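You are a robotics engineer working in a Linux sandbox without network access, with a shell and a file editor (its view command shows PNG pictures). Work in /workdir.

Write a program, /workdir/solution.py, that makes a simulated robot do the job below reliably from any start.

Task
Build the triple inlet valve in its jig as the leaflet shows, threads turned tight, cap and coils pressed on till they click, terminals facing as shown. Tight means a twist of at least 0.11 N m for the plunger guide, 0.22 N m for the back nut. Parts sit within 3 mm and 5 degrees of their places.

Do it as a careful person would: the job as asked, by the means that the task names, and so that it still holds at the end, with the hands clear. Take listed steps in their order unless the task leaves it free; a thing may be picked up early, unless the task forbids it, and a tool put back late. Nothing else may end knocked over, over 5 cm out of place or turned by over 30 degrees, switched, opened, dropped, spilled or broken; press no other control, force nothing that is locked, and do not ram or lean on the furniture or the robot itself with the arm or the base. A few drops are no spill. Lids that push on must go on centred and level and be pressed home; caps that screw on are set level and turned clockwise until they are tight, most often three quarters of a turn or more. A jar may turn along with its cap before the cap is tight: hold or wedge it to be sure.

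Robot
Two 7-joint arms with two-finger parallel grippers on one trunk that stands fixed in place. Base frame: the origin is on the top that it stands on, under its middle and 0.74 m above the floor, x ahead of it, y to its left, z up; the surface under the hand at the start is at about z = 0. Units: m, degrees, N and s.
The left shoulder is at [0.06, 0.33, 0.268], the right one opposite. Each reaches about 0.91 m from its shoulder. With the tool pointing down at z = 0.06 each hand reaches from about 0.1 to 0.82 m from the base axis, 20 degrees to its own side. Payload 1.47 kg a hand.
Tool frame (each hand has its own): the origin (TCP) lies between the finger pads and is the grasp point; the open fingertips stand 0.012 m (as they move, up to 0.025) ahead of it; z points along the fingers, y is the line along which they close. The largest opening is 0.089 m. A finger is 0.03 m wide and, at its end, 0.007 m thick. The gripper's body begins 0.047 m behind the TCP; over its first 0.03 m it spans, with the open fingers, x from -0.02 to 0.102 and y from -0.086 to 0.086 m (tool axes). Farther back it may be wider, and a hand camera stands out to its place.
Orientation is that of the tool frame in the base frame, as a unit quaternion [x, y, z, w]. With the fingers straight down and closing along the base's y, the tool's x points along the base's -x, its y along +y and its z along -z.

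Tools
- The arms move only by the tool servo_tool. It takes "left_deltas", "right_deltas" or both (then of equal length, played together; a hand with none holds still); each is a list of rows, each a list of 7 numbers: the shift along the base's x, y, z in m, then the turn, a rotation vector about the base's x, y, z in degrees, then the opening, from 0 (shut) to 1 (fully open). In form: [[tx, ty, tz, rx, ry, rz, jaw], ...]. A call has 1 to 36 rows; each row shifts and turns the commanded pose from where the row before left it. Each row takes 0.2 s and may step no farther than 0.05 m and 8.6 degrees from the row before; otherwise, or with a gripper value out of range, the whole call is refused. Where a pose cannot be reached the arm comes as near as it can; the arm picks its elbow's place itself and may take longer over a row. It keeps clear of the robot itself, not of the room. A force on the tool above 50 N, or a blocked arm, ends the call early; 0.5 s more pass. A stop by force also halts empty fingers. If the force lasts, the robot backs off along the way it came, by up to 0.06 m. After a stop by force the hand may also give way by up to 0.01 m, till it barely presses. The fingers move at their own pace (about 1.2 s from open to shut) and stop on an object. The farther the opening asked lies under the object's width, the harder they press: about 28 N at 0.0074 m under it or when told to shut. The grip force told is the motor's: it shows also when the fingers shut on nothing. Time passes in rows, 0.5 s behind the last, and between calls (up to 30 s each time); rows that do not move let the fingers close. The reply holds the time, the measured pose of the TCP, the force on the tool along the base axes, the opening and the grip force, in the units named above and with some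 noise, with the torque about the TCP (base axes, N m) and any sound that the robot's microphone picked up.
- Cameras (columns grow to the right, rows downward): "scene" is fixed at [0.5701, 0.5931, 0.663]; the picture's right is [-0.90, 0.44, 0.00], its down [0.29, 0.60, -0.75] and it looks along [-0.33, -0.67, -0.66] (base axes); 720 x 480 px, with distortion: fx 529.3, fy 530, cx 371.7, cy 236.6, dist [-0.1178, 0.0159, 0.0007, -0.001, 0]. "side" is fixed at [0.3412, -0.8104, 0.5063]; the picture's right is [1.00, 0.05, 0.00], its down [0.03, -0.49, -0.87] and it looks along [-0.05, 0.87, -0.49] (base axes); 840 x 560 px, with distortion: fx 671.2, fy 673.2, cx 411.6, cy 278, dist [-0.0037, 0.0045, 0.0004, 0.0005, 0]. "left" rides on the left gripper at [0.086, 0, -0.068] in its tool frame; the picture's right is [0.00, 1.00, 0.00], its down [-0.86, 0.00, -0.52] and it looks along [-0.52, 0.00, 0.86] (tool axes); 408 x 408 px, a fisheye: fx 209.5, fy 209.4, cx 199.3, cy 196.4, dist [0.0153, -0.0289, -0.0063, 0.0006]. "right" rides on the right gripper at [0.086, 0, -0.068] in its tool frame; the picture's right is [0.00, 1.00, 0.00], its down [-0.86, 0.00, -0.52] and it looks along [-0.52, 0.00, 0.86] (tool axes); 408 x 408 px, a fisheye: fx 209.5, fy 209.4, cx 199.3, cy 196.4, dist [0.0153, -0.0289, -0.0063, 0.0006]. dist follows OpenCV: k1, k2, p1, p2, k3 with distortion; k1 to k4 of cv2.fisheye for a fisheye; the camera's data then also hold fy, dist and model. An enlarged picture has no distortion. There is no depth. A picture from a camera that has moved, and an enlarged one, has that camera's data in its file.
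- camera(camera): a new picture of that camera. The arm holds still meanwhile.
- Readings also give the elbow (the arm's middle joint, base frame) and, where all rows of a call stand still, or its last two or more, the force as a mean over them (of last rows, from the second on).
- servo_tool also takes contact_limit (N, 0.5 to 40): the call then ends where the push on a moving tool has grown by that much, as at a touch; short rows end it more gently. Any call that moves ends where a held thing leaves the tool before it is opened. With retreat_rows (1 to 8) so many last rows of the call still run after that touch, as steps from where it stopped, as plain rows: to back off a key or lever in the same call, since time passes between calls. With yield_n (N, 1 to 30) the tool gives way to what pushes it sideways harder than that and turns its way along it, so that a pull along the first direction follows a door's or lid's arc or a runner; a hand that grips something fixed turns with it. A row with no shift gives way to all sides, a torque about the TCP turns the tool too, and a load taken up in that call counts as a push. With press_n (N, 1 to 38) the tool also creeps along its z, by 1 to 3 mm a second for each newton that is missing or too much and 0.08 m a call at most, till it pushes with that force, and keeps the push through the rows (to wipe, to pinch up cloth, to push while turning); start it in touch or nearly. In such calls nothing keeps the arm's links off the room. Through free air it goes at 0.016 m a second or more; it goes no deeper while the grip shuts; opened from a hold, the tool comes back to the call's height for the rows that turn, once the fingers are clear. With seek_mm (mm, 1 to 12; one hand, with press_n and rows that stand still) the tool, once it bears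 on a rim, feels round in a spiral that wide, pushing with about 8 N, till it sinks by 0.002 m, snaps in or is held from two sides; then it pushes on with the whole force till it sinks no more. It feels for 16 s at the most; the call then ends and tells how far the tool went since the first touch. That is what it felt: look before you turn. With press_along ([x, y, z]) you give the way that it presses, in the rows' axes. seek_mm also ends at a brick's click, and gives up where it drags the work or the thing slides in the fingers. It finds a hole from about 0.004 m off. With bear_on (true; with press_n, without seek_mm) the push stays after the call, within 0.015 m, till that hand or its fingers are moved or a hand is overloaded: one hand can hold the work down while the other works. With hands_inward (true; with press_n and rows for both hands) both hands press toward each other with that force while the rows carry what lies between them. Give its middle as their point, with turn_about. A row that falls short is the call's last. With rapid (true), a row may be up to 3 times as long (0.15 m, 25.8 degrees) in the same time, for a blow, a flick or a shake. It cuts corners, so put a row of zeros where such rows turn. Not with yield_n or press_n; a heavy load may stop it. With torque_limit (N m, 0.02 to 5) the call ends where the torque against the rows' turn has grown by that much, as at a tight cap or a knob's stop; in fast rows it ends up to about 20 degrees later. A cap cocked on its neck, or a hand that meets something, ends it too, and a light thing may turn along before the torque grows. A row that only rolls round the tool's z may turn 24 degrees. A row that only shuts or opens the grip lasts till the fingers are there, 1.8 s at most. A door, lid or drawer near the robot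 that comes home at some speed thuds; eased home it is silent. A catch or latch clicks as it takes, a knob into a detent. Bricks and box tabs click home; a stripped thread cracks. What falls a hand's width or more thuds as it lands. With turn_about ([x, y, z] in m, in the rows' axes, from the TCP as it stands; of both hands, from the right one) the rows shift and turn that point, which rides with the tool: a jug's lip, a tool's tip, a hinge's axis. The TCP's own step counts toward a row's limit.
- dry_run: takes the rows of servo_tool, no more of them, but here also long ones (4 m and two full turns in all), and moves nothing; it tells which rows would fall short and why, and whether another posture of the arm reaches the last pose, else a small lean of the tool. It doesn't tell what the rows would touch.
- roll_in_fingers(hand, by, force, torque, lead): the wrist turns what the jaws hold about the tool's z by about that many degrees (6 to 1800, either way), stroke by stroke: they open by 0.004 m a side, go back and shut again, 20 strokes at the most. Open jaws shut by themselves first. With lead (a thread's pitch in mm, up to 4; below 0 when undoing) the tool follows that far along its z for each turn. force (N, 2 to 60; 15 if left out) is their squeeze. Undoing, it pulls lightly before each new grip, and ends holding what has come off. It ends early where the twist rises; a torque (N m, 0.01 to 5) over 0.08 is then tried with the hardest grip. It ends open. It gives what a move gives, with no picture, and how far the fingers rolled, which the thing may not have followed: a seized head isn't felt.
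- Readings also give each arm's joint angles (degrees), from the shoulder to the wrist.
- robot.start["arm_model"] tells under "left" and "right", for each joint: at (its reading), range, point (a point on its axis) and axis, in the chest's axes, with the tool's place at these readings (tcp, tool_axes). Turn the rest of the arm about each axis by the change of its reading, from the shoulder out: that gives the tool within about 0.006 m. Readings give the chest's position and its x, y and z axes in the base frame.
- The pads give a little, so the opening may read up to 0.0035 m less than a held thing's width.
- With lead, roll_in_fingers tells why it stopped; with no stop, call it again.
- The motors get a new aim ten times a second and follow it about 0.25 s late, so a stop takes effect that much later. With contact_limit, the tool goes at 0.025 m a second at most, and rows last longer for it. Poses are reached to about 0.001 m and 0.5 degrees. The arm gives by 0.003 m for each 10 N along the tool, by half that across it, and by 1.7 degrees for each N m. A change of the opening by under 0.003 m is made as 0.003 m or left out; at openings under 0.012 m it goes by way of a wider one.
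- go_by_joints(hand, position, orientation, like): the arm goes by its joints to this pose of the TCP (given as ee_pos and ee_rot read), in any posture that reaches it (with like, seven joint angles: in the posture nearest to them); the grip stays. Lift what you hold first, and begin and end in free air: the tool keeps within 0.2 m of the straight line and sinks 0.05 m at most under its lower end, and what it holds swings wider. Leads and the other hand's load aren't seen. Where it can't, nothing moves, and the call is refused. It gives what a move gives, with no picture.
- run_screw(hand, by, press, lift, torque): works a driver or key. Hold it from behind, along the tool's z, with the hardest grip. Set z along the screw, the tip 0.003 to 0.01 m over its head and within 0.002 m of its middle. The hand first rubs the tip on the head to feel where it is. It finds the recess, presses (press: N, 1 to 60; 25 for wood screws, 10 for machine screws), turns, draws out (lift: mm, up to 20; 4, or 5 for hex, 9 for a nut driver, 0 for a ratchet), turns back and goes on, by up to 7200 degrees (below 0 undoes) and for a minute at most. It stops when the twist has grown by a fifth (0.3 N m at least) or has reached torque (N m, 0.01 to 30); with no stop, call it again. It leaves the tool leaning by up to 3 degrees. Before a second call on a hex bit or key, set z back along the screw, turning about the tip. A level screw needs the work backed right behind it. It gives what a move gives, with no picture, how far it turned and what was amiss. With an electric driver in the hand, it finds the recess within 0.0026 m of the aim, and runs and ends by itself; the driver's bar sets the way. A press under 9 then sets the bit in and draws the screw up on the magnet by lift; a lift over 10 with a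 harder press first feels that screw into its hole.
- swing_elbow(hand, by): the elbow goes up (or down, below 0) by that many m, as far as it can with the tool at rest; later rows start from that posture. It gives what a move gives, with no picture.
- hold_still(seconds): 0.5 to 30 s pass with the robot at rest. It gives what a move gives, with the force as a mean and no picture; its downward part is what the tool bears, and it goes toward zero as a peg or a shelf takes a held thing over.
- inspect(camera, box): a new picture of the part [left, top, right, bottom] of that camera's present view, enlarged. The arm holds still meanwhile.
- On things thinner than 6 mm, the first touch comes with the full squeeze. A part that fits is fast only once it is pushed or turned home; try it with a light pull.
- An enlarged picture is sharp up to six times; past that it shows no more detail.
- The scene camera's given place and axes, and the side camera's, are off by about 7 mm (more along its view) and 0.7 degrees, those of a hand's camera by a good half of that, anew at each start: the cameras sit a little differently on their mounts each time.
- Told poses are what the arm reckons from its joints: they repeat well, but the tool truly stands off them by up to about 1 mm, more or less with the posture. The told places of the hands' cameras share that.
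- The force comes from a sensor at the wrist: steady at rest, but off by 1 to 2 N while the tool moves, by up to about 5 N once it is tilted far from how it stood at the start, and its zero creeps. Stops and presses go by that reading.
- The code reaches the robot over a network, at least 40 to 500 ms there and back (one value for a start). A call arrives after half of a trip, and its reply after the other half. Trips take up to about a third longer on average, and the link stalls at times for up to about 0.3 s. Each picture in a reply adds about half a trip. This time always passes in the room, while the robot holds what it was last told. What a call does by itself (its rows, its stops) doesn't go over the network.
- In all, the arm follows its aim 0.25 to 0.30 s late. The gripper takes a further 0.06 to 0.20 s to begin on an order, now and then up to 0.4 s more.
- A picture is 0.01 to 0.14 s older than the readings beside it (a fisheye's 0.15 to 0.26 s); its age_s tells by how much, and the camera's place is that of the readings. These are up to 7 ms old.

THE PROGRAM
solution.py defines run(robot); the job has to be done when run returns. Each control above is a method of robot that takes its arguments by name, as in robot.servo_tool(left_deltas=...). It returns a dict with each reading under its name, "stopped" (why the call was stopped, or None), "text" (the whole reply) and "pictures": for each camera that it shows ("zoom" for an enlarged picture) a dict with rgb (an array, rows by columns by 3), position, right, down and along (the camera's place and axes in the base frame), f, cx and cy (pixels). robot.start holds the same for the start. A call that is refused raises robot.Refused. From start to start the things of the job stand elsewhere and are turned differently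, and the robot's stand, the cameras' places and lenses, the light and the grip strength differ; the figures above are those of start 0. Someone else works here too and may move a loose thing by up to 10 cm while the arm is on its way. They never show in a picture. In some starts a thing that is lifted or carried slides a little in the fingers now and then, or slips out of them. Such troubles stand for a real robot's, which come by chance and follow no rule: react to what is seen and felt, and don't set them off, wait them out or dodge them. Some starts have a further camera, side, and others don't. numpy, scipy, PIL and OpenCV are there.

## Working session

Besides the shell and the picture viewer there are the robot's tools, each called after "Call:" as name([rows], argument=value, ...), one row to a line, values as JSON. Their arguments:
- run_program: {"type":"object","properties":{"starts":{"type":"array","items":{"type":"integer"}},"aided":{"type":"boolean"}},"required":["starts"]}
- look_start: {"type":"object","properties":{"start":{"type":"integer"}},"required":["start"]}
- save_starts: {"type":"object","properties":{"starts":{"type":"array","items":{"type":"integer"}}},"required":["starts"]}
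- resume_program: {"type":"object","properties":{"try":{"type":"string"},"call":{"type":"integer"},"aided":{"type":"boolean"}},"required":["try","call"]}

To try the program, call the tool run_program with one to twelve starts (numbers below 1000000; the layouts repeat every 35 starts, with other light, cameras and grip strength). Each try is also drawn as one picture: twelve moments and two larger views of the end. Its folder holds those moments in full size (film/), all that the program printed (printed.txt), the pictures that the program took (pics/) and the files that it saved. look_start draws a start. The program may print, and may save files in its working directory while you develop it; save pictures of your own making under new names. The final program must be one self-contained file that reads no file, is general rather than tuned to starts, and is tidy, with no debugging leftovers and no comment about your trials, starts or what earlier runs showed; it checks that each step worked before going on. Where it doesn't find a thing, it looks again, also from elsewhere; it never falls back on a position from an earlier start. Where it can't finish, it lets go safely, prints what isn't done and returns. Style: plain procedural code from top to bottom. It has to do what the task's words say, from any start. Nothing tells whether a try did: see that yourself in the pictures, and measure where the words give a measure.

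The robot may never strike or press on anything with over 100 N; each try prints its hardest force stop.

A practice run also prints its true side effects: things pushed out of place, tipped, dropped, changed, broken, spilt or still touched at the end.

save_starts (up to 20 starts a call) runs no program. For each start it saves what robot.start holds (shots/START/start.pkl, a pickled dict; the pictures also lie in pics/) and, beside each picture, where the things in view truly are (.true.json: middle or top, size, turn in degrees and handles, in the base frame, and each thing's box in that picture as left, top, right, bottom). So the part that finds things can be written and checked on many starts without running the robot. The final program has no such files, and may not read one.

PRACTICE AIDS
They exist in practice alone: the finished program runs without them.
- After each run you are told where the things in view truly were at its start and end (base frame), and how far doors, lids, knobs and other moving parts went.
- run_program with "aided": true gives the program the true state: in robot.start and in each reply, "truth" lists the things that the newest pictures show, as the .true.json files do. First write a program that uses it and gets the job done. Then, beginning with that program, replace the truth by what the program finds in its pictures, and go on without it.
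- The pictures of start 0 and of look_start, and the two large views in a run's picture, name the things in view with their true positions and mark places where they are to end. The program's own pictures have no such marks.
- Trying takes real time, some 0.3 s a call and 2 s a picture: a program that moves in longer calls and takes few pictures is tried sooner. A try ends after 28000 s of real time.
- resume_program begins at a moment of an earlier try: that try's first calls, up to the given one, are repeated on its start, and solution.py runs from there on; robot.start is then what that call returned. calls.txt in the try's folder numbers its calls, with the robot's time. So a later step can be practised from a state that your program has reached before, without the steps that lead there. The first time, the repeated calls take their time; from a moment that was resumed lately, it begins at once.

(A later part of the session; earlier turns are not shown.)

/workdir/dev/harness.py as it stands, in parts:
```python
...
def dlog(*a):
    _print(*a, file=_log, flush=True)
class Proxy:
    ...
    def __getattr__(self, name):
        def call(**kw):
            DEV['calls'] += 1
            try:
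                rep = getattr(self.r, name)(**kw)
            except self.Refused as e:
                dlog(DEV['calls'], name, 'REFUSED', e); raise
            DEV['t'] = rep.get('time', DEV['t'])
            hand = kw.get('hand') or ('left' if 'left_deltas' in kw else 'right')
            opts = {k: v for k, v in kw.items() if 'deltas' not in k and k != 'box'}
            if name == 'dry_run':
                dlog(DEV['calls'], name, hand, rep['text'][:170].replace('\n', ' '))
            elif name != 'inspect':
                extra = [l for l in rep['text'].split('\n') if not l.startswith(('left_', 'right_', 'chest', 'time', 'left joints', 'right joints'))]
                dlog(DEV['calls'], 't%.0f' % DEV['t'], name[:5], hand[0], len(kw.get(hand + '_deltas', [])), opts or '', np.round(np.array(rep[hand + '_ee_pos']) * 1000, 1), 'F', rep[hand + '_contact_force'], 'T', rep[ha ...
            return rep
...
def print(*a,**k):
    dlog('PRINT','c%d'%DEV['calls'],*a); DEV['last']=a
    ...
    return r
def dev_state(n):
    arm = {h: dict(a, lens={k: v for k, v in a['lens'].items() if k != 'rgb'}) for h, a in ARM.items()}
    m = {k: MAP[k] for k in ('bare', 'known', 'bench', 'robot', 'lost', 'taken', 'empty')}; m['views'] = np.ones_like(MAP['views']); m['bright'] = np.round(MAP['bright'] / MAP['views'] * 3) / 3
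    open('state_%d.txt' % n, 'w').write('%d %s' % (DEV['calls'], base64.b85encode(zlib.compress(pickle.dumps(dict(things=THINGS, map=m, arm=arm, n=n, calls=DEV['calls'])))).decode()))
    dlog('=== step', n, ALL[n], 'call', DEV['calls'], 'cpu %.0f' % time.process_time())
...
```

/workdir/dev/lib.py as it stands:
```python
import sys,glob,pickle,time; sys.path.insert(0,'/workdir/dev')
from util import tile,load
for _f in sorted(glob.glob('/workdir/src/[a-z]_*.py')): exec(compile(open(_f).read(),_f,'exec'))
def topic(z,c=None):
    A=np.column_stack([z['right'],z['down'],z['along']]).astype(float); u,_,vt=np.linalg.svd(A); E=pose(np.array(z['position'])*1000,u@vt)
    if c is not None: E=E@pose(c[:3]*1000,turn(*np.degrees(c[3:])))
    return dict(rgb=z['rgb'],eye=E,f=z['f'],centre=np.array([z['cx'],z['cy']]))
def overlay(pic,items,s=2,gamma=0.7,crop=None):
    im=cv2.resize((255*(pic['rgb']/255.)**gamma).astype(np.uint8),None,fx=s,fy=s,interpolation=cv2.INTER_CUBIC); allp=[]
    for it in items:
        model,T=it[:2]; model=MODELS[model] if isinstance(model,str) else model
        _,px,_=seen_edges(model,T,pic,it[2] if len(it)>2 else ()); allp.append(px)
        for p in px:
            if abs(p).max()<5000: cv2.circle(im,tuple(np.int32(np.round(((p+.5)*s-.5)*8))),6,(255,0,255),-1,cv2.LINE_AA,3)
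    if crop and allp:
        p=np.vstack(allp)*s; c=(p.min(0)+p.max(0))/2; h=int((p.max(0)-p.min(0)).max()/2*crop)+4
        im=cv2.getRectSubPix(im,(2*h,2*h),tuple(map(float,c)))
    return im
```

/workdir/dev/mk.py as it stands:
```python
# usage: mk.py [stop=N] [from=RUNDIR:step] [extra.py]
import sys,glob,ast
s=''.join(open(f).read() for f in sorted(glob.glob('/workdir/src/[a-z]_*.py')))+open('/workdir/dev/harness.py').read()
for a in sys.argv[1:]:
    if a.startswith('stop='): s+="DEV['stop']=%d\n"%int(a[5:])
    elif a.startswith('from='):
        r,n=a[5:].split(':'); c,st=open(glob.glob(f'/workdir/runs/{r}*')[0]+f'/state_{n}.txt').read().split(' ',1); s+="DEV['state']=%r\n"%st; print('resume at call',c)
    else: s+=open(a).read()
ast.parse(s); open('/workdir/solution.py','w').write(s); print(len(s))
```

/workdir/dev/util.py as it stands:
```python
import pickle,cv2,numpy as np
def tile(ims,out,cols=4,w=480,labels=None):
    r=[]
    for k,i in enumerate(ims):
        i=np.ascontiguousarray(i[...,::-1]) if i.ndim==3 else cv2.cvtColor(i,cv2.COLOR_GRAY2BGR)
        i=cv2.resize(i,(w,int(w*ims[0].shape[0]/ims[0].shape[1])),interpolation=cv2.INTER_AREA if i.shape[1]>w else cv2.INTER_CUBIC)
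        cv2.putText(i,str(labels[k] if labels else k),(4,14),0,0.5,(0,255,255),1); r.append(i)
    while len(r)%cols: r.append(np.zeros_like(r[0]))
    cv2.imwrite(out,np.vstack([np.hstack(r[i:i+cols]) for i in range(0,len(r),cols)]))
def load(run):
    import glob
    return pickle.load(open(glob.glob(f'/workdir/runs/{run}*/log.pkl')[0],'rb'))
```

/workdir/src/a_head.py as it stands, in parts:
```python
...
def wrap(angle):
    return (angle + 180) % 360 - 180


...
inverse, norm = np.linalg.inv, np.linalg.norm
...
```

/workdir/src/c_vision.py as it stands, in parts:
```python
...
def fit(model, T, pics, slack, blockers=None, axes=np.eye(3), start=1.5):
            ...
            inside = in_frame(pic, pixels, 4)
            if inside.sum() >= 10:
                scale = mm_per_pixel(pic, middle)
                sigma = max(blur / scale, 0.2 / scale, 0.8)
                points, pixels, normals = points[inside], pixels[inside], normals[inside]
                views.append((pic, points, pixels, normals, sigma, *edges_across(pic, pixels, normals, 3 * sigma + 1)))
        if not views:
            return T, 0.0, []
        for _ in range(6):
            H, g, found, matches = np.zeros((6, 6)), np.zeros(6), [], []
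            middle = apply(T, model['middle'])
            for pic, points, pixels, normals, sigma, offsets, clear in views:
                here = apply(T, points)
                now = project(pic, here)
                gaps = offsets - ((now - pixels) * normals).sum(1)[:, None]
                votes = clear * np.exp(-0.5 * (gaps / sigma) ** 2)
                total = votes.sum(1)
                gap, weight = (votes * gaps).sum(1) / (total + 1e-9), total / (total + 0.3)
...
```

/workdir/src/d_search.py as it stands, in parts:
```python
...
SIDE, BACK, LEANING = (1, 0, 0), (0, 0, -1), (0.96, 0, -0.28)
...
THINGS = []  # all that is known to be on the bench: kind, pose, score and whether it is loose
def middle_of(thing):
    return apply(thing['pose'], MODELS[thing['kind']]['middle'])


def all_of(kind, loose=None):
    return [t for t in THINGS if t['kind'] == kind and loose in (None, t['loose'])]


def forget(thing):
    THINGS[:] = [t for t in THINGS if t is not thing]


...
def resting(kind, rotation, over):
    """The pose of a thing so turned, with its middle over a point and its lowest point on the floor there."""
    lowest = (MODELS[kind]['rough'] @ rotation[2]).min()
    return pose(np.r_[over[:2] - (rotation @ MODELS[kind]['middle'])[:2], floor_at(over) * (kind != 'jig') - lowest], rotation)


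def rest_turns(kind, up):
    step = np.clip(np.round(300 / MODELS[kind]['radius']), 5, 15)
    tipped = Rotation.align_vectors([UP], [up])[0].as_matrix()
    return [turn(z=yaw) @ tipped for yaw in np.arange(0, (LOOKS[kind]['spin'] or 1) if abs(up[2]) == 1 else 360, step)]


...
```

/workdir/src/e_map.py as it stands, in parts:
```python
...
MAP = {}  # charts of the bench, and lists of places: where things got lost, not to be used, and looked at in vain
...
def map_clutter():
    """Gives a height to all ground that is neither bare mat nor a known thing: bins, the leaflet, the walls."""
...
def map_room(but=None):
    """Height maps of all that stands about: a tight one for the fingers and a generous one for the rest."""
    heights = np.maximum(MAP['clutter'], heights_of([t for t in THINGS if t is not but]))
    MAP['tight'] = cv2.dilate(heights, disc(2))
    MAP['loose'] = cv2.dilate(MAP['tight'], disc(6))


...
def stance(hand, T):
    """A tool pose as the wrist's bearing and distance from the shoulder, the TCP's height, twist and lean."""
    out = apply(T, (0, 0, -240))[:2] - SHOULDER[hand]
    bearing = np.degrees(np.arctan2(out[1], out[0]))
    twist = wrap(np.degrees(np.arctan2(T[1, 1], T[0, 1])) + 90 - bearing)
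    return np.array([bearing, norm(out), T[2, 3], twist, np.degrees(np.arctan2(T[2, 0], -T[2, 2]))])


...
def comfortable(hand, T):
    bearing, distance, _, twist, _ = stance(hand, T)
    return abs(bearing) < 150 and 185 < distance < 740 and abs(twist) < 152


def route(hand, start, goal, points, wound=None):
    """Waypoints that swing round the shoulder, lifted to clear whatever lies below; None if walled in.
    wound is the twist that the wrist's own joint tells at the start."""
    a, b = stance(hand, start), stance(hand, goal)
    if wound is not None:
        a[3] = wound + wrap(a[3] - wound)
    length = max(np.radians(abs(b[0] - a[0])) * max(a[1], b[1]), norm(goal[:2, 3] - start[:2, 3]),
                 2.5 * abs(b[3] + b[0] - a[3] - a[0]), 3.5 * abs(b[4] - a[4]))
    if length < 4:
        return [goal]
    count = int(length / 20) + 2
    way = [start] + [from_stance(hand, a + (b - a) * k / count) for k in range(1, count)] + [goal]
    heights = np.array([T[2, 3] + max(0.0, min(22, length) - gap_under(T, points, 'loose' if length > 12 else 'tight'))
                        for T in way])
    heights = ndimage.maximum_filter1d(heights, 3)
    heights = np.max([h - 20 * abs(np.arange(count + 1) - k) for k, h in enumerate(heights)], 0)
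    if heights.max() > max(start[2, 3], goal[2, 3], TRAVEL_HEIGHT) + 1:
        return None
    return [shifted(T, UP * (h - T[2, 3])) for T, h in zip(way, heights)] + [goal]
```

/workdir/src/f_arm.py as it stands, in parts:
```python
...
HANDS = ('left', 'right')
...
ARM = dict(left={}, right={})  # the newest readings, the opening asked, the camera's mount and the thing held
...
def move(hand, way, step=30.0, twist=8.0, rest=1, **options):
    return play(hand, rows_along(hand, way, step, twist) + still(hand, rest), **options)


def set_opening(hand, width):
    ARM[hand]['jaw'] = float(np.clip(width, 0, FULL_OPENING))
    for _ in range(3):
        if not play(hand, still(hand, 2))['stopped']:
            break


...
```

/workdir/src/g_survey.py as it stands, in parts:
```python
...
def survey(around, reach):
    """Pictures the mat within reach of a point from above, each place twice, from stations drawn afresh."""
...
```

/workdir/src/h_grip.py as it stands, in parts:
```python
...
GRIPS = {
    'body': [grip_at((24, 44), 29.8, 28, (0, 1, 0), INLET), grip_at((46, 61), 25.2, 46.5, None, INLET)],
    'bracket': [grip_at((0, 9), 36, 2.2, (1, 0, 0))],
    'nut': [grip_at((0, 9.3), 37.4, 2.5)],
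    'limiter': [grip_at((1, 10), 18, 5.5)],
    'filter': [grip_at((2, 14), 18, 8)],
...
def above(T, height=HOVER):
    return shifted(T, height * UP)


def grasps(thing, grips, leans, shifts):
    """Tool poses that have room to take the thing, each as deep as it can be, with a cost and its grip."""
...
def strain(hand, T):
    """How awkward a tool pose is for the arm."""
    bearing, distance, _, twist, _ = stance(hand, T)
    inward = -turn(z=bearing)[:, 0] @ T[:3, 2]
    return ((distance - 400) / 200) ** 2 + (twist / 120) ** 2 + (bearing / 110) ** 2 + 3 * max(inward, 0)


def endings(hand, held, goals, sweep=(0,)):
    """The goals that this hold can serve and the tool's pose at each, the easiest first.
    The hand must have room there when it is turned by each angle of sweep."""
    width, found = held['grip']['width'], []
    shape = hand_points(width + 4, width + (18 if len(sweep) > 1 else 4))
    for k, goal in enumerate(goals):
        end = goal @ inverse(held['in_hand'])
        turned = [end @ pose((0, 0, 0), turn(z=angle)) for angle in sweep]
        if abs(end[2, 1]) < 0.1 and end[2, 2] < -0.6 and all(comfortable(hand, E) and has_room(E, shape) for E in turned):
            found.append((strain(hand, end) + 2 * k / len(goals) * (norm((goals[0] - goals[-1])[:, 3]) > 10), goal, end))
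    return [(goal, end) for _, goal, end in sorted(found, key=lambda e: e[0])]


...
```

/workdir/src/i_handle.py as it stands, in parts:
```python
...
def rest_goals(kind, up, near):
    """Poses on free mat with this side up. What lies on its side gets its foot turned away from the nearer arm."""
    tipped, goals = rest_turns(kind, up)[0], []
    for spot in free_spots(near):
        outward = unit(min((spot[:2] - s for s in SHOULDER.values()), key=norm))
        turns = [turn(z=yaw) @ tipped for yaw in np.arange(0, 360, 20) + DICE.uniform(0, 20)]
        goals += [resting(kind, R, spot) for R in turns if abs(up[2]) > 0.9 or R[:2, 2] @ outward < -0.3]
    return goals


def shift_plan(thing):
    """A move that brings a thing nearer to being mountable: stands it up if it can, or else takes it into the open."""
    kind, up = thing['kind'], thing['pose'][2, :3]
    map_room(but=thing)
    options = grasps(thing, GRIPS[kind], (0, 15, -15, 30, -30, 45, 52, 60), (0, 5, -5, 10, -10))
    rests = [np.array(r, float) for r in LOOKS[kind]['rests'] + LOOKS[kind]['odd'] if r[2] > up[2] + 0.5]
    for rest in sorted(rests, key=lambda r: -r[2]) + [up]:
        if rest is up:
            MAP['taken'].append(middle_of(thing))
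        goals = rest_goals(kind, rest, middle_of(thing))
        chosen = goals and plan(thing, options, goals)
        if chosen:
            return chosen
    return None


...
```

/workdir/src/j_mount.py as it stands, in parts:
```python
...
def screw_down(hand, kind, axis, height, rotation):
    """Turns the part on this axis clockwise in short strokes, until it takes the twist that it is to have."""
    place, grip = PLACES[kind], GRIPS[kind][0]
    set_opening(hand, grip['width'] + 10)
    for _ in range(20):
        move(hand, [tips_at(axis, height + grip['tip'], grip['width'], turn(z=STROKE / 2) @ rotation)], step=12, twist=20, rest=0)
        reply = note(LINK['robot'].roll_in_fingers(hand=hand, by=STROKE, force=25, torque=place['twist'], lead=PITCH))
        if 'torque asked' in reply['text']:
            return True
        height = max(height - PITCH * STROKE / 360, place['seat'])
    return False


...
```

```bash
cd /workdir; cat > dev/st.py <<'E'
exec(open('/workdir/dev/lib.py').read())
import zlib,base64
def load_state(run,n):
    s=pickle.loads(zlib.decompress(base64.b85decode(open(glob.glob(f'/workdir/runs/{run}*')[0]+f'/state_{n}.txt').read().split(' ',1)[1])))
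    THINGS[:]=s['things']; MAP.update(s['map'])
    for h in HANDS: ARM[h].update(s['arm'][h])
    map_clutter()
E
cat > /tmp/t.py <<'E'
exec(open('/workdir/dev/st.py').read())
load_state('022',14)
THINGS[:]=pickle.load(open('/workdir/runs/022_start0/survey.pkl','rb'))['things']
g=all_of('guide',True)[0]; print(g['pose'].round(2), middle_of(g))
map_room(but=g)
for c,T,grip in sorted(grasps(g,GRIPS['guide'],(0,15,-15,30,-30,45,52,60),(0,5,-5,10,-10)),key=lambda o:o[0]):
    print('%.1f'%c,grip['width'],T[:3,3].round(),stance('left',T).round(),comfortable('left',T))
E
python3 /tmp/t.py | head -60; sed -n '521,532p' runs/022_start0/log.txt | grep " left " | cut -c1-400
```

```text
[[ 2.7000e-01  2.8000e-01  9.2000e-01  1.1436e+02]
 [ 8.0000e-02 -9.6000e-01  2.7000e-01  2.3863e+02]
 [ 9.6000e-01  0.0000e+00 -2.8000e-01  1.9060e+01]
 [ 0.0000e+00  0.0000e+00  0.0000e+00  1.0000e+00]] [136.02685754 244.90244095  12.48392959]
1.3 12.9 [149. 249.  27.] [-42. 121.  27.  59.   0.] False
1.3 12.9 [149. 249.  27.] [ -42.  121.   27. -121.    0.] False
2.1 12.9 [154. 250.  29.] [-22. 166.  29.  38. -15.] False
2.1 12.9 [154. 250.  29.] [ -22.  166.   29. -142.   15.] False
2.1 30.6 [130. 243.  29.] [-16. 192.  29.  32. -30.] True
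2.1 30.6 [130. 243.  29.] [ -16.  192.   29. -148.   30.] True
2.2 12.9 [154. 250.  27.] [-40. 123.  27.  57.   0.] False
2.2 12.9 [154. 250.  27.] [ -40.  123.   27. -123.    0.] False
2.5 12.9 [157. 251.  33.] [-12. 217.  33.  28. -30.] True
2.5 12.9 [157. 251.  33.] [ -12.  217.   33. -152.   30.] True
2.7 30.6 [134. 244.  29.] [  -9.  240.   29. -155.   45.] False
3.0 12.9 [163. 253.  29.] [  -6.  267.   29. -157.   45.] False
3.0 30.6 [125. 242.  32.] [-17. 189.  32.  33. -30.] True
3.0 30.6 [125. 242.  32.] [ -17.  189.   32. -147.   30.] True
3.0 30.6 [136. 245.  28.] [  -7.  260.   28. -157.   52.] False
3.2 12.9 [159. 252.  30.] [-21. 170.  30.  37. -15.] False
3.2 12.9 [159. 252.  30.] [ -21.  170.   30. -143.   15.] False
3.3 30.6 [135. 245.  30.] [-15. 197.  30.  31. -30.] True
3.3 30.6 [135. 245.  30.] [ -15.  197.   30. -149.   30.] True
3.3 30.6 [138. 246.  26.] [  -5.  279.   26. -158.   60.] False
3.3 12.9 [165. 253.  27.] [  -5.  288.   27. -159.   52.] False
3.3 12.9 [161. 252.  30.] [-12. 221.  30.  28. -30.] True
3.3 12.9 [161. 252.  30.] [ -12.  221.   30. -152.   30.] False
3.3 30.6 [129. 243.  31.] [ -10.  236.   31. -154.   45.] False
3.5 30.6 [131. 243.  30.] [  -8.  255.   30. -156.   52.] False
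3.7 30.6 [136. 245.  29.] [-27. 151.  29.  43. -15.] False
3.7 30.6 [136. 245.  29.] [ -27.  151.   29. -137.   15.] False
3.7 12.9 [162. 252.  26.] [  -4.  302.   26. -160.   60.] False
3.7 30.6 [131. 243.  31.] [-28. 148.  31.  44. -15.] False
3.7 30.6 [131. 243.  31.] [ -28.  148.   31. -136.   15.] False
3.7 30.6 [132. 244.  28.] [  -6.  273.   28. -158.   60.] False
4.1 30.6 [141. 246.  29.] [  -9.  246.   29. -155.   45.] False
4.2 12.9 [162. 252.  31.] [  -5.  284.   31. -159.   52.] False
4.3 30.6 [126. 242.  34.] [ -10.  232.   34. -154.   45.] False
4.4 30.6 [128. 243.  34.] [  -8.  252.   34. -156.   52.] False
4.5 30.6 [141. 246.  30.] [-14. 202.  30.  31. -30.] True
4.5 30.6 [141. 246.  30.] [ -14.  202.   30. -149.   30.] True
4.6 30.6 [130. 243.  33.] [  -6.  271.   33. -158.   60.] False
4.7 30.6 [143. 247.  27.] [  -7.  267.   27. -157.   52.] False
4.9 30.6 [121. 241.  34.] [-18. 185.  34.  34. -30.] True
4.9 30.6 [121. 241.  34.] [ -18.  185.   34. -146.   30.] True
5.0 12.9 [159. 252.  31.] [  -4.  300.   31. -160.   60.] False
6.3 30.6 [148. 248.  26.] [  -5.  289.   26. -159.   60.] False
6.5 30.6 [147. 248.  29.] [  -8.  253.   29. -156.   45.] False
875 dry_run left left hand would fall short: row 18, 19, 20 (row 18: the arm would meet the robot's body; short by 0.011 m and 0.0 degrees; no clear posture reaches the last pose from her
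878 dry_run left left hand would fall short: row 23, 24, 25, 26 (row 23: the arm would meet the robot's body; short by 0.023 m and 9.0 degrees; no clear posture reaches the last pose from
879 dry_run left left hand would fall short: row 24, 25, 26 (row 24: the arm would meet the robot's body; short by 0.011 m and 0.0 degrees; no clear posture reaches the last pose from her
```

```bash
cd /workdir; python3 - <<'E'
import pickle
s=pickle.load(open('shots/0/start.pkl','rb'))
m=s['arm_model']['left']
print(type(m), m.keys() if hasattr(m,'keys') else '')
print(m)
E
sed -n '/^809 /,/^814 /p' runs/022_start0/log.txt | cut -c1-330; sed -n '/^414 /,/^421 /p' runs/021_start0/log.txt | cut -c1-200
```

```text
<class 'dict'> dict_keys(['at', 'range', 'point', 'axis', 'slides', 'tcp', 'tool_axes'])
{'at': [39.73, -13.53, -1.68, 117.8, -0.38, 75.71, -141.83], 'range': [[-175.0, 175.0], [-116.0, 118.0], [-175.0, 175.0], [-3.0, 181.0], [-175.0, 175.0], [-95.0, 178.0], [-175.0, 175.0]], 'point': [[0.06, 0.33, 0.0], [0.06, 0.33, 0.0], [0.0073, 0.3738, 0.2849], [0.0475, 0.3424, 0.2972], [0.3237, 0.1257, 0.2878], [0.3237, 0.1257, 0.2878], [0.3834, 0.0787, 0.1908]], 'axis': [[0.0, 0.0, -1.0], [0.6392, 0.769, 0.0], [0.1798, -0.1495, -0.9723], [0.6171, 0.7869, -0.0069], [-0.7615, 0.5993, 0.2467], [0.6184, 0.7859, -0.0004], [0.0002, 0.0003, 1.0]], 'slides': [False, False, False, False, False, False, False], 'tcp': [0.3834, 0.0786, 0.041], 'tool_axes': [[-1.0, 0.0004, 0.0002], [0.0004, 1.0, -0.0003], [-0.0002, -0.0003, -1.0]]}
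809 t1483 servo r 15 {'contact_limit': 4} [353.8 -48.6 101.8] F [-0.4, 0.1, 1.5] T [-0.05, -0.05, 0.01] w12.7 g23 j7 -5 stopped in row 12 (right hand): the force on the tool changed by as much as was asked; the commanded pose now lies on the row's line, as far along as the tool got 
810 t1486 servo r 3 {'press_n': 9, 'seek_mm': 3, 'press_along': [0, 0, -1]} [354.3 -49.1  94.2] F [-0.8, -1.2, 2.2] T [-0.07, -0.07, 0.03] w12.7 g24 j7 -3 the right tool went since the first touch: [-0.0002, -0.0002, -0.006] stopped in row 3 (right hand): it sank and bears again, or is held from two sides; the commanded pose is 
LOWER guide right foot 38.6
811 t1488 servo r 2  [354.3 -49.1  94.1] F [-0.4, 0.1, 0.7] T [0.01, -0.05, 0.02] w22.8 g0 j7 -3  
812 t1489 servo r 3  [354.1 -49.4  94. ] F [-0.1, 0.1, 0.7] T [-0.01, -0.01, 0.01] w22.8 g0 j7 -63  
813 t1497 roll_ r 0 {'hand': 'right', 'by': 120, 'force': 25, 'torque': 0.16, 'lead': 2.0} [354.1 -49.2  93.1] F [-0.1, 0.1, 0.3] T [0.01, -0.03, 0.01] w19.9 g0 j7 57 fingers rolled: 120.0 strokes: 2 
814 t1499 servo r 7  [354.2 -48.7  93.5] F [-0.3, 0.0, 0.9] T [0.01, -0.07, 0.0] w22.8 g0 j7 -64  
414 t719 servo r 3  [409.9 -49.5 103.9] F [0.0, 0.0, 0.7] T [0.01, 0.0, 0.01] w30.8 g27 j7 5  
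415 t721 servo r 5 {'contact_limit': 4} [410.1 -49.3  99.6] F [0.0, 0.0, 0.7] T [0.03, 0.0, 0.02] w30.8 g27 j7 5 stopped in row 4 (right hand): the force on the tool changed by as much as was asked; t
416 t723 servo r 3 {'press_n': 9, 'seek_mm': 3, 'press_along': [0, 0, -1]} [411.  -48.3  95.7] F [0.1, 0.6, 0.9] T [0.03, 0.05, 0.02] w30.8 g28 j7 5 the right tool went since the first touch: [-0.0001
LOWER cap right foot 56.6
417 t725 servo r 2  [410.9 -48.4  95.7] F [-0.3, -0.1, 0.4] T [0.02, -0.02, 0.01] w37.6 g0 j7 5  
418 t726 servo r 4  [410.8 -48.4 151.4] F [0.0, -0.3, 0.2] T [0.03, 0.01, 0.01] w37.6 g0 j7 3  
419 t728 servo r 3  [409.7 -50.  151.2] F [0.1, 0.1, 0.4] T [-0.01, 0.03, 0.0] w37.6 g0 j7 3  
420 t729 servo r 2  [409.7 -50.  151.2] F [0.1, 0.0, 0.2] T [0.0, 0.03, 0.0] w70.5 g0 j7 3  
   fit 421 body share 0.49 moved [ 0.3  -0.21  0.  ] [0.  0.  0.1] [354.7 -49.6   7.5]
   fit 422 cap share 0.84 moved [ 0.3   0.42 -0.45] [0. 0. 0.] [410.1 -49.8  64.8]
   locate cap 0.89
   fit 422 cap share 0.84 moved [0.32 0.42 2.51] [0. 0. 0.] [410.2 -49.8  64.8]
   locate cap 0.89
   fit 422 cap share 0.84 moved [0.35 0.43 5.47] [0. 0. 0.] [410.2 -49.8  64.8]
   locate cap 0.89
   fit 422 cap share 0.36 moved [0.4  0.37 3.72] [0. 0. 0.] [410.2 -49.7  70.6]
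   locate cap 0.58
SEAT cap right rise 0.4 score 0.89
=== step 6 ('diaphragm', (0, -50.0)) call 422 cpu 59
423 t738 servo r 35  [ 258.4 -528.8  331.2] F [-0.1, 0.1, 0.7] T [0.0, -0.01, 0.01] w70.5 g0 j7 -31  
424 dry_run left every row is in reach
425 dry_run left every row is in reach
426 t740 servo l 2  [258.  527.9 328.7] F [0.9, 0.7, 0.3] T [-0.13, 0.15, -0.02] w55.3 g0 j7 8  
427 t747 servo l 31  [336.8 122.8  87.1] F [0.8, 0.8, 0.2] T [-0.15, 0.15, -0.02] w55.3 g0 j7 38  
   fit 428 diaphragm share 0.77 moved [-0.08 -0.16 -0.  ] [0. 0. 0.] [337.4 122.7   0. ]
   locate diaphragm 0.79
429 t750 servo l 2  [336.9 122.8  87.2] F [0.7, 0.8, 0.2] T [-0.15, 0.14, -0.03] w27.2 g0 j7 38  
430 t751 servo l 2  [337.5 123.4  57. ] F [0.9, 0.7, 0.2] T [-0.15, 0.15, -0.03] w27.2 g0 j7 38  
431 t753 servo l 6 {'contact_limit': 5} [337.6 123.4  32.4] F [1.0, 0.8, 0.4] T [-0.16, 0.18, -0.03] w27.2 g0 j7 39  
432 t755 servo l 2  [337.5 123.3  32.6] F [0.7, 1.0, 1.3] T [-0.15, 0.18, -0.03] w10.1 g6 j7 39  
   fit 433 diaphragm share 0.41 moved [ 0.08 -0.3  -0.  ] [ 0.  0. -0.] [337.9 123.3  -0. ]
434 t756 servo l 4  [337.5 123.1  87.4] F [0.8, 1.0, 0.1] T [-0.18, 0.16, -0.04] w10.1 g6 j7 38  
435 t761 servo l 17  [354.7 -99.6 116.7] F [0.9, 0.7, 0.3] T [-0.13, 0.16, -0.03] w10.1 g6 j7 23  
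   fit 436 diaphragm share 0.49 moved [-0.03 -0.08  0.09] [ 0.  -0.1  0. ] [355.1 -99.5  84. ]
   fit 437 body share 0.45 moved [ 0.65 -0.11 -0.  ] [-0.   0.  -0.1] [355.1 -50.2   7.5]
438 t763 servo l 3  [ 354.7 -100.    93.7] F [0.7, 0.7, 0.3] T [-0.14, 0.13, -0.03] w10.1 g6 j7 25  
439 t764 servo l 3  [ 354.7 -100.3   85. ] F [0.8, 0.8, 0.1] T [-0.16, 0.15, -0.03] w10.1 g6 j7 26  
440 t766 servo l 5 {'contact_limit': 3} [ 354.8 -100.9   76.7] F [1.0, 0.8, 0.7] T [-0.15, 0.14, -0.02] w10.1 g6 j7 26 stopped in row 5 (left hand): the force on the tool changed by as much as was ask
LOWER diaphragm left foot 36.6
441 t768 servo l 2  [ 354.8 -100.9   76.7] F [0.8, 0.7, 0.3] T [-0.14, 0.14, -0.02] w18.8 g0 j7 26  
442 t769 servo l 4  [ 354.3 -101.   131.1] F [0.6, 0.7, 0.0] T [-0.13, 0.12, -0.03] w18.8 g0 j7 22  
443 t771 servo l 2  [ 354.6 -101.   131.1] F [0.6, 0.6, 0.1] T [-0.12, 0.11, -0.03] w0.0 g23 j7 22  
444 t772 servo l 3  [ 356.1 -100.1  101.3] F [0.6, 0.8, 0.5] T [-0.16, 0.12, -0.03] w0.0 g23 j7 24  
445 t774 servo l 3  [ 355. -100.   88.] F [0.7, 0.6, 0.3] T [-0.12, 0.13, -0.03] w0.0 g24 j7 25  
446 t776 servo l 7 {'contact_limit': 3} [355.4 -99.6  80.4] F [0.9, 1.5, 1.6] T [-0.15, 0.14, -0.04] w0.0 g22 j7 25 stopped in row 7 (left hand): the force on the tool changed by as much as was asked;
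447 t778 servo l 6  [ 354.9 -100.4  130.7] F [0.7, 0.7, 0.2] T [-0.14, 0.14, -0.04] w0.0 g23 j7 22  
448 t780 servo l 2  [ 354.8 -100.4  130.5] F [0.8, 0.8, 0.2] T [-0.16, 0.14, -0.04] w69.5 g0 j7 22  
   fit 449 body share 0.48 moved [-0.01  0.46 -0.  ] [-0.  -0.  -0.2] [354.7 -50.5   7.5]
   fit 450 diaphragm share 0.68 moved [0.16 0.43 0.42] [-0. -0. -0.] [ 354.6 -100.9   43.3]
   locate diaphragm 0.76
   fit 450 diaphragm share 0.51 moved [0.2  0.41 1.67] [-0. -0. -0.] [ 354.7 -100.9   45.1]
   locate diaphragm 0.69
   fit 450 diaphragm share 0.42 moved [0.03 0.2  1.17] [-0. -0. -0.] [ 354.8 -100.6   48.5]
   locate diaphragm 0.57
   fit 450 diaphragm share 0.36 moved [ 0.02  0.15 -0.01] [-0. -0. -0.] [ 354.8 -100.6   53.7]
   locate diaphragm 0.42
SEAT diaphragm left rise -0.4 score 0.76
=== step 7 ('diaphragm', (0, 0.0)) call 450 cpu 60
451 dry_run left every row is in reach
452 dry_run left every row is in reach
453 t783 servo l 2  [ 354.8 -100.4  130.5] F [0.7, 0.7, 0.2] T [-0.14, 0.14, -0.04] w54.7 g0 j7 22  
454 t788 servo l 18  [437.2 105.9  87.4] F [0.8, 0.8, 0.3] T [-0.15, 0.14, -0.03] w54.7 g0 j7 0  
   fit 455 diaphragm share 0.74 moved [ 0.57 -0.25 -0.  ] [0. 0. 0.] [437.2 105.3  -0. ]
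   locate diaphragm 0.79
456 t790 servo l 2  [437.2 105.9  87.4] F [0.8, 0.8, 0.3] T [-0.16, 0.13, -0.04] w26.8 g0 j7 0  
457 t791 servo l 2  [436.8 105.2  57.7] F [0.6, 0.8, 0.4] T [-0.16, 0.12, -0.03] w26.8 g0 j7 3  
458 t793 servo l 7 {'contact_limit': 5} [437.3 105.4  32.3] F [0.8, 1.0, 0.4] T [-0.18, 0.14, -0.03] w26.8 g0 j7 6  
459 t795 servo l 2  [437.3 105.1  32.7] F [0.4, 0.6, 1.2] T [-0.18, 0.17, -0.03] w10.8 g2 j7 6  
   fit 460 diaphragm share 0.61 moved [ 0.05 -0.44  0.  ] [ 0.  0. -0.] [437.6 105.5   0. ]
461 t797 servo l 4  [437.1 106.   88.3] F [1.0, 0.9, 0.0] T [-0.16, 0.17, -0.03] w10.8 g3 j7 0  
462 t800 servo l 15  [354.5 -51.2 116.8] F [1.0, 0.9, 0.2] T [-0.17, 0.18, -0.04] w10.8 g2 j7 19  
   fit 463 diaphragm share 0.60 moved [-0.18 -0.01  0.1 ] [ 0.  -0.6  0. ] [354.7 -50.6  84. ]
   fit 464 body share 0.53 moved [ 0.29 -0.32  0.  ] [ 0.  -0.  -0.1] [355.1 -50.6   7.5]
465 t803 servo l 3  [354.6 -51.5  93.1] F [0.8, 0.7, 0.1] T [-0.15, 0.15, -0.04] w10.8 g2 j7 21  
466 t804 servo l 3  [355.  -50.6  85.4] F [0.8, 0.5, 0.3] T [-0.11, 0.14, -0.03] w10.8 g2 j7 22  
467 t806 servo l 5 {'contact_limit': 3} [354.8 -51.1  76.5] F [1.0, 0.7, 0.3] T [-0.15, 0.16, -0.03] w10.8 g3 j7 22 stopped in row 5 (left hand): the force on the tool changed by as much as was asked;
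LOWER diaphragm left foot 36.3
468 t807 servo l 2  [355.1 -51.1  76.4] F [0.9, 0.7, 0.2] T [-0.14, 0.17, -0.02] w18.4 g0 j7 22  
469 t809 servo l 4  [355.9 -51.2 131.7] F [1.0, 0.5, 0.2] T [-0.1, 0.17, -0.04] w18.4 g0 j7 18  
470 t810 servo l 2  [355.8 -51.2 131.4] F [0.9, 0.5, 0.1] T [-0.11, 0.16, -0.04] w0.0 g23 j7 18  
471 t812 servo l 3  [354.8 -50.3 100.4] F [0.8, 0.7, 0.2] T [-0.13, 0.15, -0.03] w0.0 g23 j7 20  
472 t813 servo l 3  [355.1 -50.5  88.2] F [0.8, 0.7, -0.1] T [-0.13, 0.14, -0.04] w0.0 g22 j7 21  
473 t815 servo l 7 {'contact_limit': 3} [354.9 -51.3  80.9] F [0.6, 1.1, 1.2] T [-0.14, 0.17, -0.03] w0.0 g22 j7 22 stopped in row 7 (left hand): the force on the tool changed by as much as was asked;
474 t817 servo l 6  [355.4 -50.8 130.7] F [0.9, 0.8, 0.2] T [-0.16, 0.16, -0.04] w0.0 g23 j7 18  
475 t820 servo l 2  [355.4 -50.8 130.6] F [0.8, 0.8, 0.2] T [-0.16, 0.15, -0.04] w70.5 g0 j7 18  
   fit 476 body share 0.53 moved [-0.13 -0.16 -0.  ] [ 0.  0. -0.] [355.2 -50.5   7.5]
   fit 477 diaphragm share 0.71 moved [ 0.1   0.47 -0.2 ] [-0. -0.  0.] [354.8 -50.8  43.9]
   locate diaphragm 0.75
   fit 477 diaphragm share 0.71 moved [0.17 0.46 2.65] [-0. -0.  0.] [354.9 -50.9  44.1]
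   locate diaphragm 0.75
   fit 477 diaphragm share 0.48 moved [0.17 0.37 2.01] [-0. -0.  0.] [354.9 -50.8  47.7]
   locate diaphragm 0.63
   fit 477 diaphragm share 0.35 moved [-0.    0.17  0.58] [-0. -0.  0.] [355.  -50.6  53.1]
   locate diaphragm 0.46
SEAT diaphragm left rise 0.3 score 0.75
=== step 8 ('diaphragm', (0, 50.0)) call 477 cpu 61
478 t829 servo l 36  [334.7 481.2 299.2] F [0.8, 0.9, 0.0] T [-0.17, 0.14, -0.03] w70.5 g0 j7 4  
479 t831 servo l 7  [257.9 528.  327.8] F [0.6, 0.8, 0.1] T [-0.15, 0.13, -0.03] w70.5 g0 j7 5  
480 dry_run right every row is in reach
481 dry_run right every row is in reach
482 t833 servo r 2  [ 258.7 -528.7  331.2] F [0.1, 0.1, 0.3] T [0.0, 0.02, 0.01] w55.7 g0 j7 -31  
483 t841 servo r 36  [389.7 -77.9 168. ] F [-0.2, 0.0, 0.7] T [0.01, -0.04, 0.01] w55.7 g0 j7 -6  
484 t846 servo r 20  [184.1 130.1  86.8] F [-0.3, -0.2, 0.6] T [0.04, -0.03, 0.02] w55.7 g0 j7 25  
   fit 485 diaphragm share 0.78 moved [ 0.49 -0.43 -0.  ] [0. 0. 0.] [183.9 129.7   0. ]
   locate diaphragm 0.79
486 t848 servo r 2  [184.2 130.1  86.8] F [0.1, -0.2, 0.5] T [0.04, 0.03, 0.02] w27.6 g0 j7 25  
487 t849 servo r 2  [183.7 129.8  57.1] F [-0.2, 0.0, 0.6] T [0.02, -0.03, 0.01] w27.6 g0 j7 27  
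488 t851 servo r 6 {'contact_limit': 5} [183.8 130.   32.4] F [0.0, 0.1, 0.5] T [-0.01, -0.01, 0.01] w27.6 g0 j7 30  
489 t854 servo r 2  [183.8 130.   32.7] F [0.0, -0.3, 0.5] T [0.06, 0.0, 0.02] w13.1 g0 j7 30 stopped in row 2 (right hand): the held thing left the tool; the commanded pose is now the measured one 
PRINT c489 Setback with the diaphragm: the fingers did not close on the diaphragm.
490 t855 servo l 2  [257.9 528.  327.7] F [0.7, 0.7, 0.0] T [-0.14, 0.13, -0.03] w70.5 g0 j7 5  
491 t856 servo r 2  [183.8 130.   32.8] F [-0.1, -0.2, 0.8] T [0.03, -0.01, 0.02] w10.4 g3 j7 30  
492 t858 servo r 6  [183.8 129.7  87.4] F [0.1, -0.1, 0.6] T [0.02, 0.03, 0.01] w10.4 g3 j7 25  
493 dry_run right every row is in reach
494 t862 servo r 13  [223.6  12.2  62.7] F [0.2, 0.1, 0.6] T [0.0, 0.03, 0.02] w10.4 g3 j7 -1  
   fit 495 diaphragm share 0.55 moved [-0.36  0.05  0.13] [ 0.  -0.4  0. ] [223.4  11.7  29.9]
Traceback (most recent call last):
  File "solution.py", line 1546, in run
    try: _run(robot)
         ~~~~^^^^^^^
  File "solution.py", line 1490, in run
    free_hands()
    ~~~~~~~~~~^^
  File "solution.py", line 1268, in free_hands
    set_aside(hand)
    ~~~~~~~~~^^^^^^
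  File "solution.py", line 1252, in set_aside
    return put_down(hand, goal)
  File "solution.py", line 1181, in put_down
    has_slid(hand)
    ~~~~~~~~^^^^^^
  File "solution.py", line 1567, in has_slid
    b=ARM[hand]['held']['in_hand']; r=_has_slid(hand)
                                      ~~~~~~~~~^^^^^^
  File "solution.py", line 1159, in has_slid
    slid = norm(apply(now, corners) - apply(held['in_hand'], corners), axis=1).mean() > 0.9 or share < 0.7 * held['share']
                                                                                                             ~~~~^^^^^^^^^
KeyError: 'share'

PRINT c495 CRASH   File "solution.py", line 1159, in has_slid     slid = norm(apply(now, corners) - apply(held['in_hand'], corners), axis=1).mean() > 0.9 or share < 0.7 * held['share']                
END t862 cpu 61 mem 1173
```

```bash
cd /workdir; cat > dev/sub.py <<'E'
def sub(f,a,b,n=1):
    import glob
    f=glob.glob('/workdir/src/%s_*.py'%f)[0] if len(f)==1 else f
    s=open(f).read(); assert s.count(a)>=1,(f,a); assert n==0 or s.count(a)==1,('many',a); open(f,'w').write(s.replace(a,b))
E
python3 - <<'E'
exec(open('/workdir/dev/sub.py').read())
sub('e',"185 < distance < 740 and abs(twist) < 152","175 < distance < 740 and abs(twist) < 163")
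sub('e',"""    if wound is not None:
        a[3] = wound + wrap(a[3] - wound)""","""    if min(abs(a[3]), abs(wound)) > 110:
        a[3] = wound + wrap(a[3] - wound)""")
sub('e',"points, wound=None):","points, wound=0.0):")
sub('h',"end[2, 2] < -0.6 and","end[2, 2] < -0.22 and")
sub('h',"(bearing / 110) ** 2 + 3 * max(inward, 0)","(bearing / 110) ** 2 + 3 * inward ** 2")
sub('i',"(0, 15, -15, 30, -30, 45, 52, 60)","(0, 15, -15, 30, -30, -37, 45, 52, 60)")
sub('i',"What lies on its side gets its foot turned away from the nearer arm.","What lies on its side is laid across the nearer arm's reach.")
sub('i',"R[:2, 2] @ outward < -0.3]","abs(R[:2, 2] @ outward) < 0.5]")
sub('i',"for _ in range(6):\n        map_room(but=thing)","for _ in range(8):\n        map_room(but=thing)")
sub('j',"""    set_opening(hand, grip['width'] + 10)
    for _""","""    set_opening(hand, grip['width'] + 10)
    move(hand, [above(ARM[hand]['pose'], 5)])
    for _""")
sub('/workdir/dev/harness.py',"'j7 %.0f' % rep[hand + '_joint angles'][6]","'j %.0f %.0f %.0f' % tuple(rep[hand + '_joint angles'][4:])")
sub('/workdir/dev/harness.py',"np.round(np.array(rep[hand + '_ee_pos']) * 1000, 1), 'F', rep[hand + '_contact_force'], 'T', rep[hand + '_torque'],","'[%.1f %.1f %.1f]'%tuple(np.array(rep[hand + '_ee_pos']) * 1000), 'F %.0f %.0f %.1f'%tuple(rep[hand + '_contact_force']),")
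sub('/workdir/dev/harness.py',"opts or '', ","' '.join('%s=%s'%(k[:5],v) for k,v in opts.items() if k not in ('hand','press_along')), ")
sub('/workdir/dev/harness.py',"' '.join(extra)[:300]","' '.join(extra).replace('the force on the tool changed by as much as was asked','TOUCH').split('; the commanded')[0][:200]")
sub('/workdir/dev/harness.py',"def dev_state(n):","""_plan=plan
def plan(thing,options,goals,sweep=(0,)):
    t0=time.process_time(); r=_plan(thing,options,goals,sweep)
    if r: dlog('PLAN',thing['kind'],'up %.2f'%thing['pose'][2,2],r[0],'w',r[1]['grip']['width'],stance(r[0],thing['pose']@inverse(r[1]['in_hand'])).round(),'->',stance(r[0],r[2]@inverse(r[1]['in_hand'])).round(),'up %.2f'%r[2][2,2],'cpu %.1f'%(time.process_time()-t0))
    else: dlog('PLAN',thing['kind'],'none of',len(options),'x',len(goals),'cpu %.1f'%(time.process_time()-t0))
    return r
def dev_state(n):""")
E
cat > /tmp/t.py <<'E'
exec(open('/workdir/dev/st.py').read())
load_state('022',13)
def reachable(h,w): return True
def park(h): pass
g=all_of('guide',True)[0]; forget(all_of('guide',True)[1])
for up in (SIDE,LEANING):
  for spot in ((273,284,0),(400,133,0),(450,-300,0)):
    out=[]
    for R in rest_turns('guide',np.array(up,float))[::3]:
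        g['pose']=resting('guide',R,np.array(spot,float)); t0=time.time(); MAP['taken'].clear()
        r=shift_plan(g)
        if r: a=stance(r[0],g['pose']@inverse(r[1]['in_hand'])); b=stance(r[0],r[2]@inverse(r[1]['in_hand'])); out.append('%s%.0f>%.0f%s(%.0fs)'%(r[0][0],a[4],b[4],'' if r[2][2,2]>.9 else 'MOVE',time.time()-t0))
        else: out.append('none')
    print(up,spot,' '.join(out))
E
python3 /tmp/t.py
```

```text
(1, 0, 0) (273, 284, 0) r-15>75(0s) r45>-45(0s) l-30>60(0s) l-30>60(0s) l-30>60(0s) l-30>60(0s) l-30>60(0s) l-30>60(0s) l-30>60(0s) l45>-45(0s) r-15>75(0s)
(1, 0, 0) (400, 133, 0) l45>-45(0s) l-30>60(0s) l0>0MOVE(1s) l-15>75(0s) l-30>60(0s) l0>0MOVE(1s) l0>0MOVE(1s) l-30>60(0s) l-30>60(0s) l45>-45(0s) r-30>60(0s)
(1, 0, 0) (450, -300, 0) r45>-45(0s) r45>-45(0s) r-30>60(0s) r-30>60(0s) r-30>60(0s) r-30>60(0s) r-15>75(0s) r-30>60(0s) r-30>60(0s) r-30>60(0s) r45>-45(0s)
(0.96, 0, -0.28) (273, 284, 0) l-0>-0MOVE(0s) r-37>69(0s) l-37>69(0s) l0>0MOVE(1s) l-37>69(0s) l-37>69(0s) l-37>69(0s) l-37>69(0s) l-37>69(0s) l60>-46(1s) l-0>-0MOVE(1s)
(0.96, 0, -0.28) (400, 133, 0) r-37>69(1s) l-37>69(0s) l0>0MOVE(1s) l0>0MOVE(1s) l0>0MOVE(1s) l0>0MOVE(1s) l0>0MOVE(1s) l-37>69(0s) l-37>69(0s) l-37>69(0s) l-0>-0MOVE(1s)
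(0.96, 0, -0.28) (450, -300, 0) l-37>69(0s) r-37>69(0s) r-37>69(0s) r-37>69(0s) r-37>69(0s) r-37>69(0s) r0>0MOVE(1s) r-37>69(0s) r-37>69(0s) r-37>69(0s) r-37>69(0s)
```

```bash
cd /workdir; python3 dev/mk.py from=022:12; wc -l runs/022_start0/calls.txt; sed -n '583,585p' runs/022_start0/calls.txt | cut -c1-150
```

```text
resume at call 583
187075
967 runs/022_start0/calls.txt
583 1026.2 s inspect
584 1035.0 s servo_tool
585 1036.2 s servo_tool
```

Call:
resume_program(try="022_start0", call=583, aided=true)

```text
start 0: the program ran to its end; ended at 1429 s after 354 calls; force stops 0; side effects: none; picture: runs/023_start0/film.png
truly, at the start (base frame, m): triple valve body middle [0.227, 0.007, 0.031], turned 85.0 degrees; valve diaphragm middle [0.184, 0.13, 0.007], turned 35.0 degrees; valve plunger middle [0.166, 0.18, 0.015], turned 13.0 degrees; valve diaphragm middle [0.337, 0.123, 0.007], turned 153.0 degrees; valve plunger middle [0.395, 0.151, 0.015], turned 31.0 degrees; valve diaphragm middle [0.437, 0.106, 0.007], turned 100.0 degrees; valve plunger middle [0.33, -0.216, 0.015], turned -111.0 degrees; valve bracket middle [0.329, -0.311, 0.005], turned 62.0 degrees; flow limiter middle [0.436, -0.276, 0.006], turned -42.0 degrees; basket filter middle [0.297, -0.185, 0.012], turned -65.0 degrees; plunger guide middle [0.273, 0.284, 0.015], turned -157.0 degrees; valve coil middle [0.424, -0.207, 0.013], turned 31.0 degrees; plunger guide middle [0.107, 0.234, 0.015], turned -2.0 degrees; valve coil middle [0.117, 0.053, 0.013], turned -148.0 degrees; plunger guide middle [0.397, 0.26, 0.015], turned 114.0 degrees; valve coil middle [0.092, -0.048, 0.013], turned 93.0 degrees
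truly, at the end (base frame, m): triple valve body middle [0.382, -0.05, 0.039], turned -89.0 degrees; valve diaphragm middle [0.355, 0.0, 0.051], turned 20.0 degrees; valve plunger middle [0.355, 0.001, 0.065], turned -13.0 degrees; valve diaphragm middle [0.356, -0.1, 0.051], turned 123.0 degrees; valve plunger middle [0.355, -0.05, 0.065], turned 8.0 degrees; valve diaphragm middle [0.355, -0.05, 0.051], turned 113.0 degrees; valve plunger middle [0.356, -0.099, 0.065], turned -94.0 degrees; valve bracket middle [0.409, -0.049, 0.05], turned 90.0 degrees; plunger guide middle [0.355, -0.05, 0.066], turned -86.0 degrees; valve coil middle [0.424, -0.207, 0.013], turned 31.0 degrees; plunger guide middle [0.107, 0.234, 0.015], turned -2.0 degrees; valve coil middle [0.117, 0.053, 0.013], turned -148.0 degrees; plunger guide middle [0.356, -0.1, 0.066], turned 51.0 degrees; valve coil middle [0.092, -0.048, 0.013], turned 93.0 degrees; back nut middle [0.41, -0.05, 0.058], turned -169.0 degrees; dust cap middle [0.41, -0.05, 0.073], turned 147.0 degrees
Not done: guide, coil, coil, coil.
```

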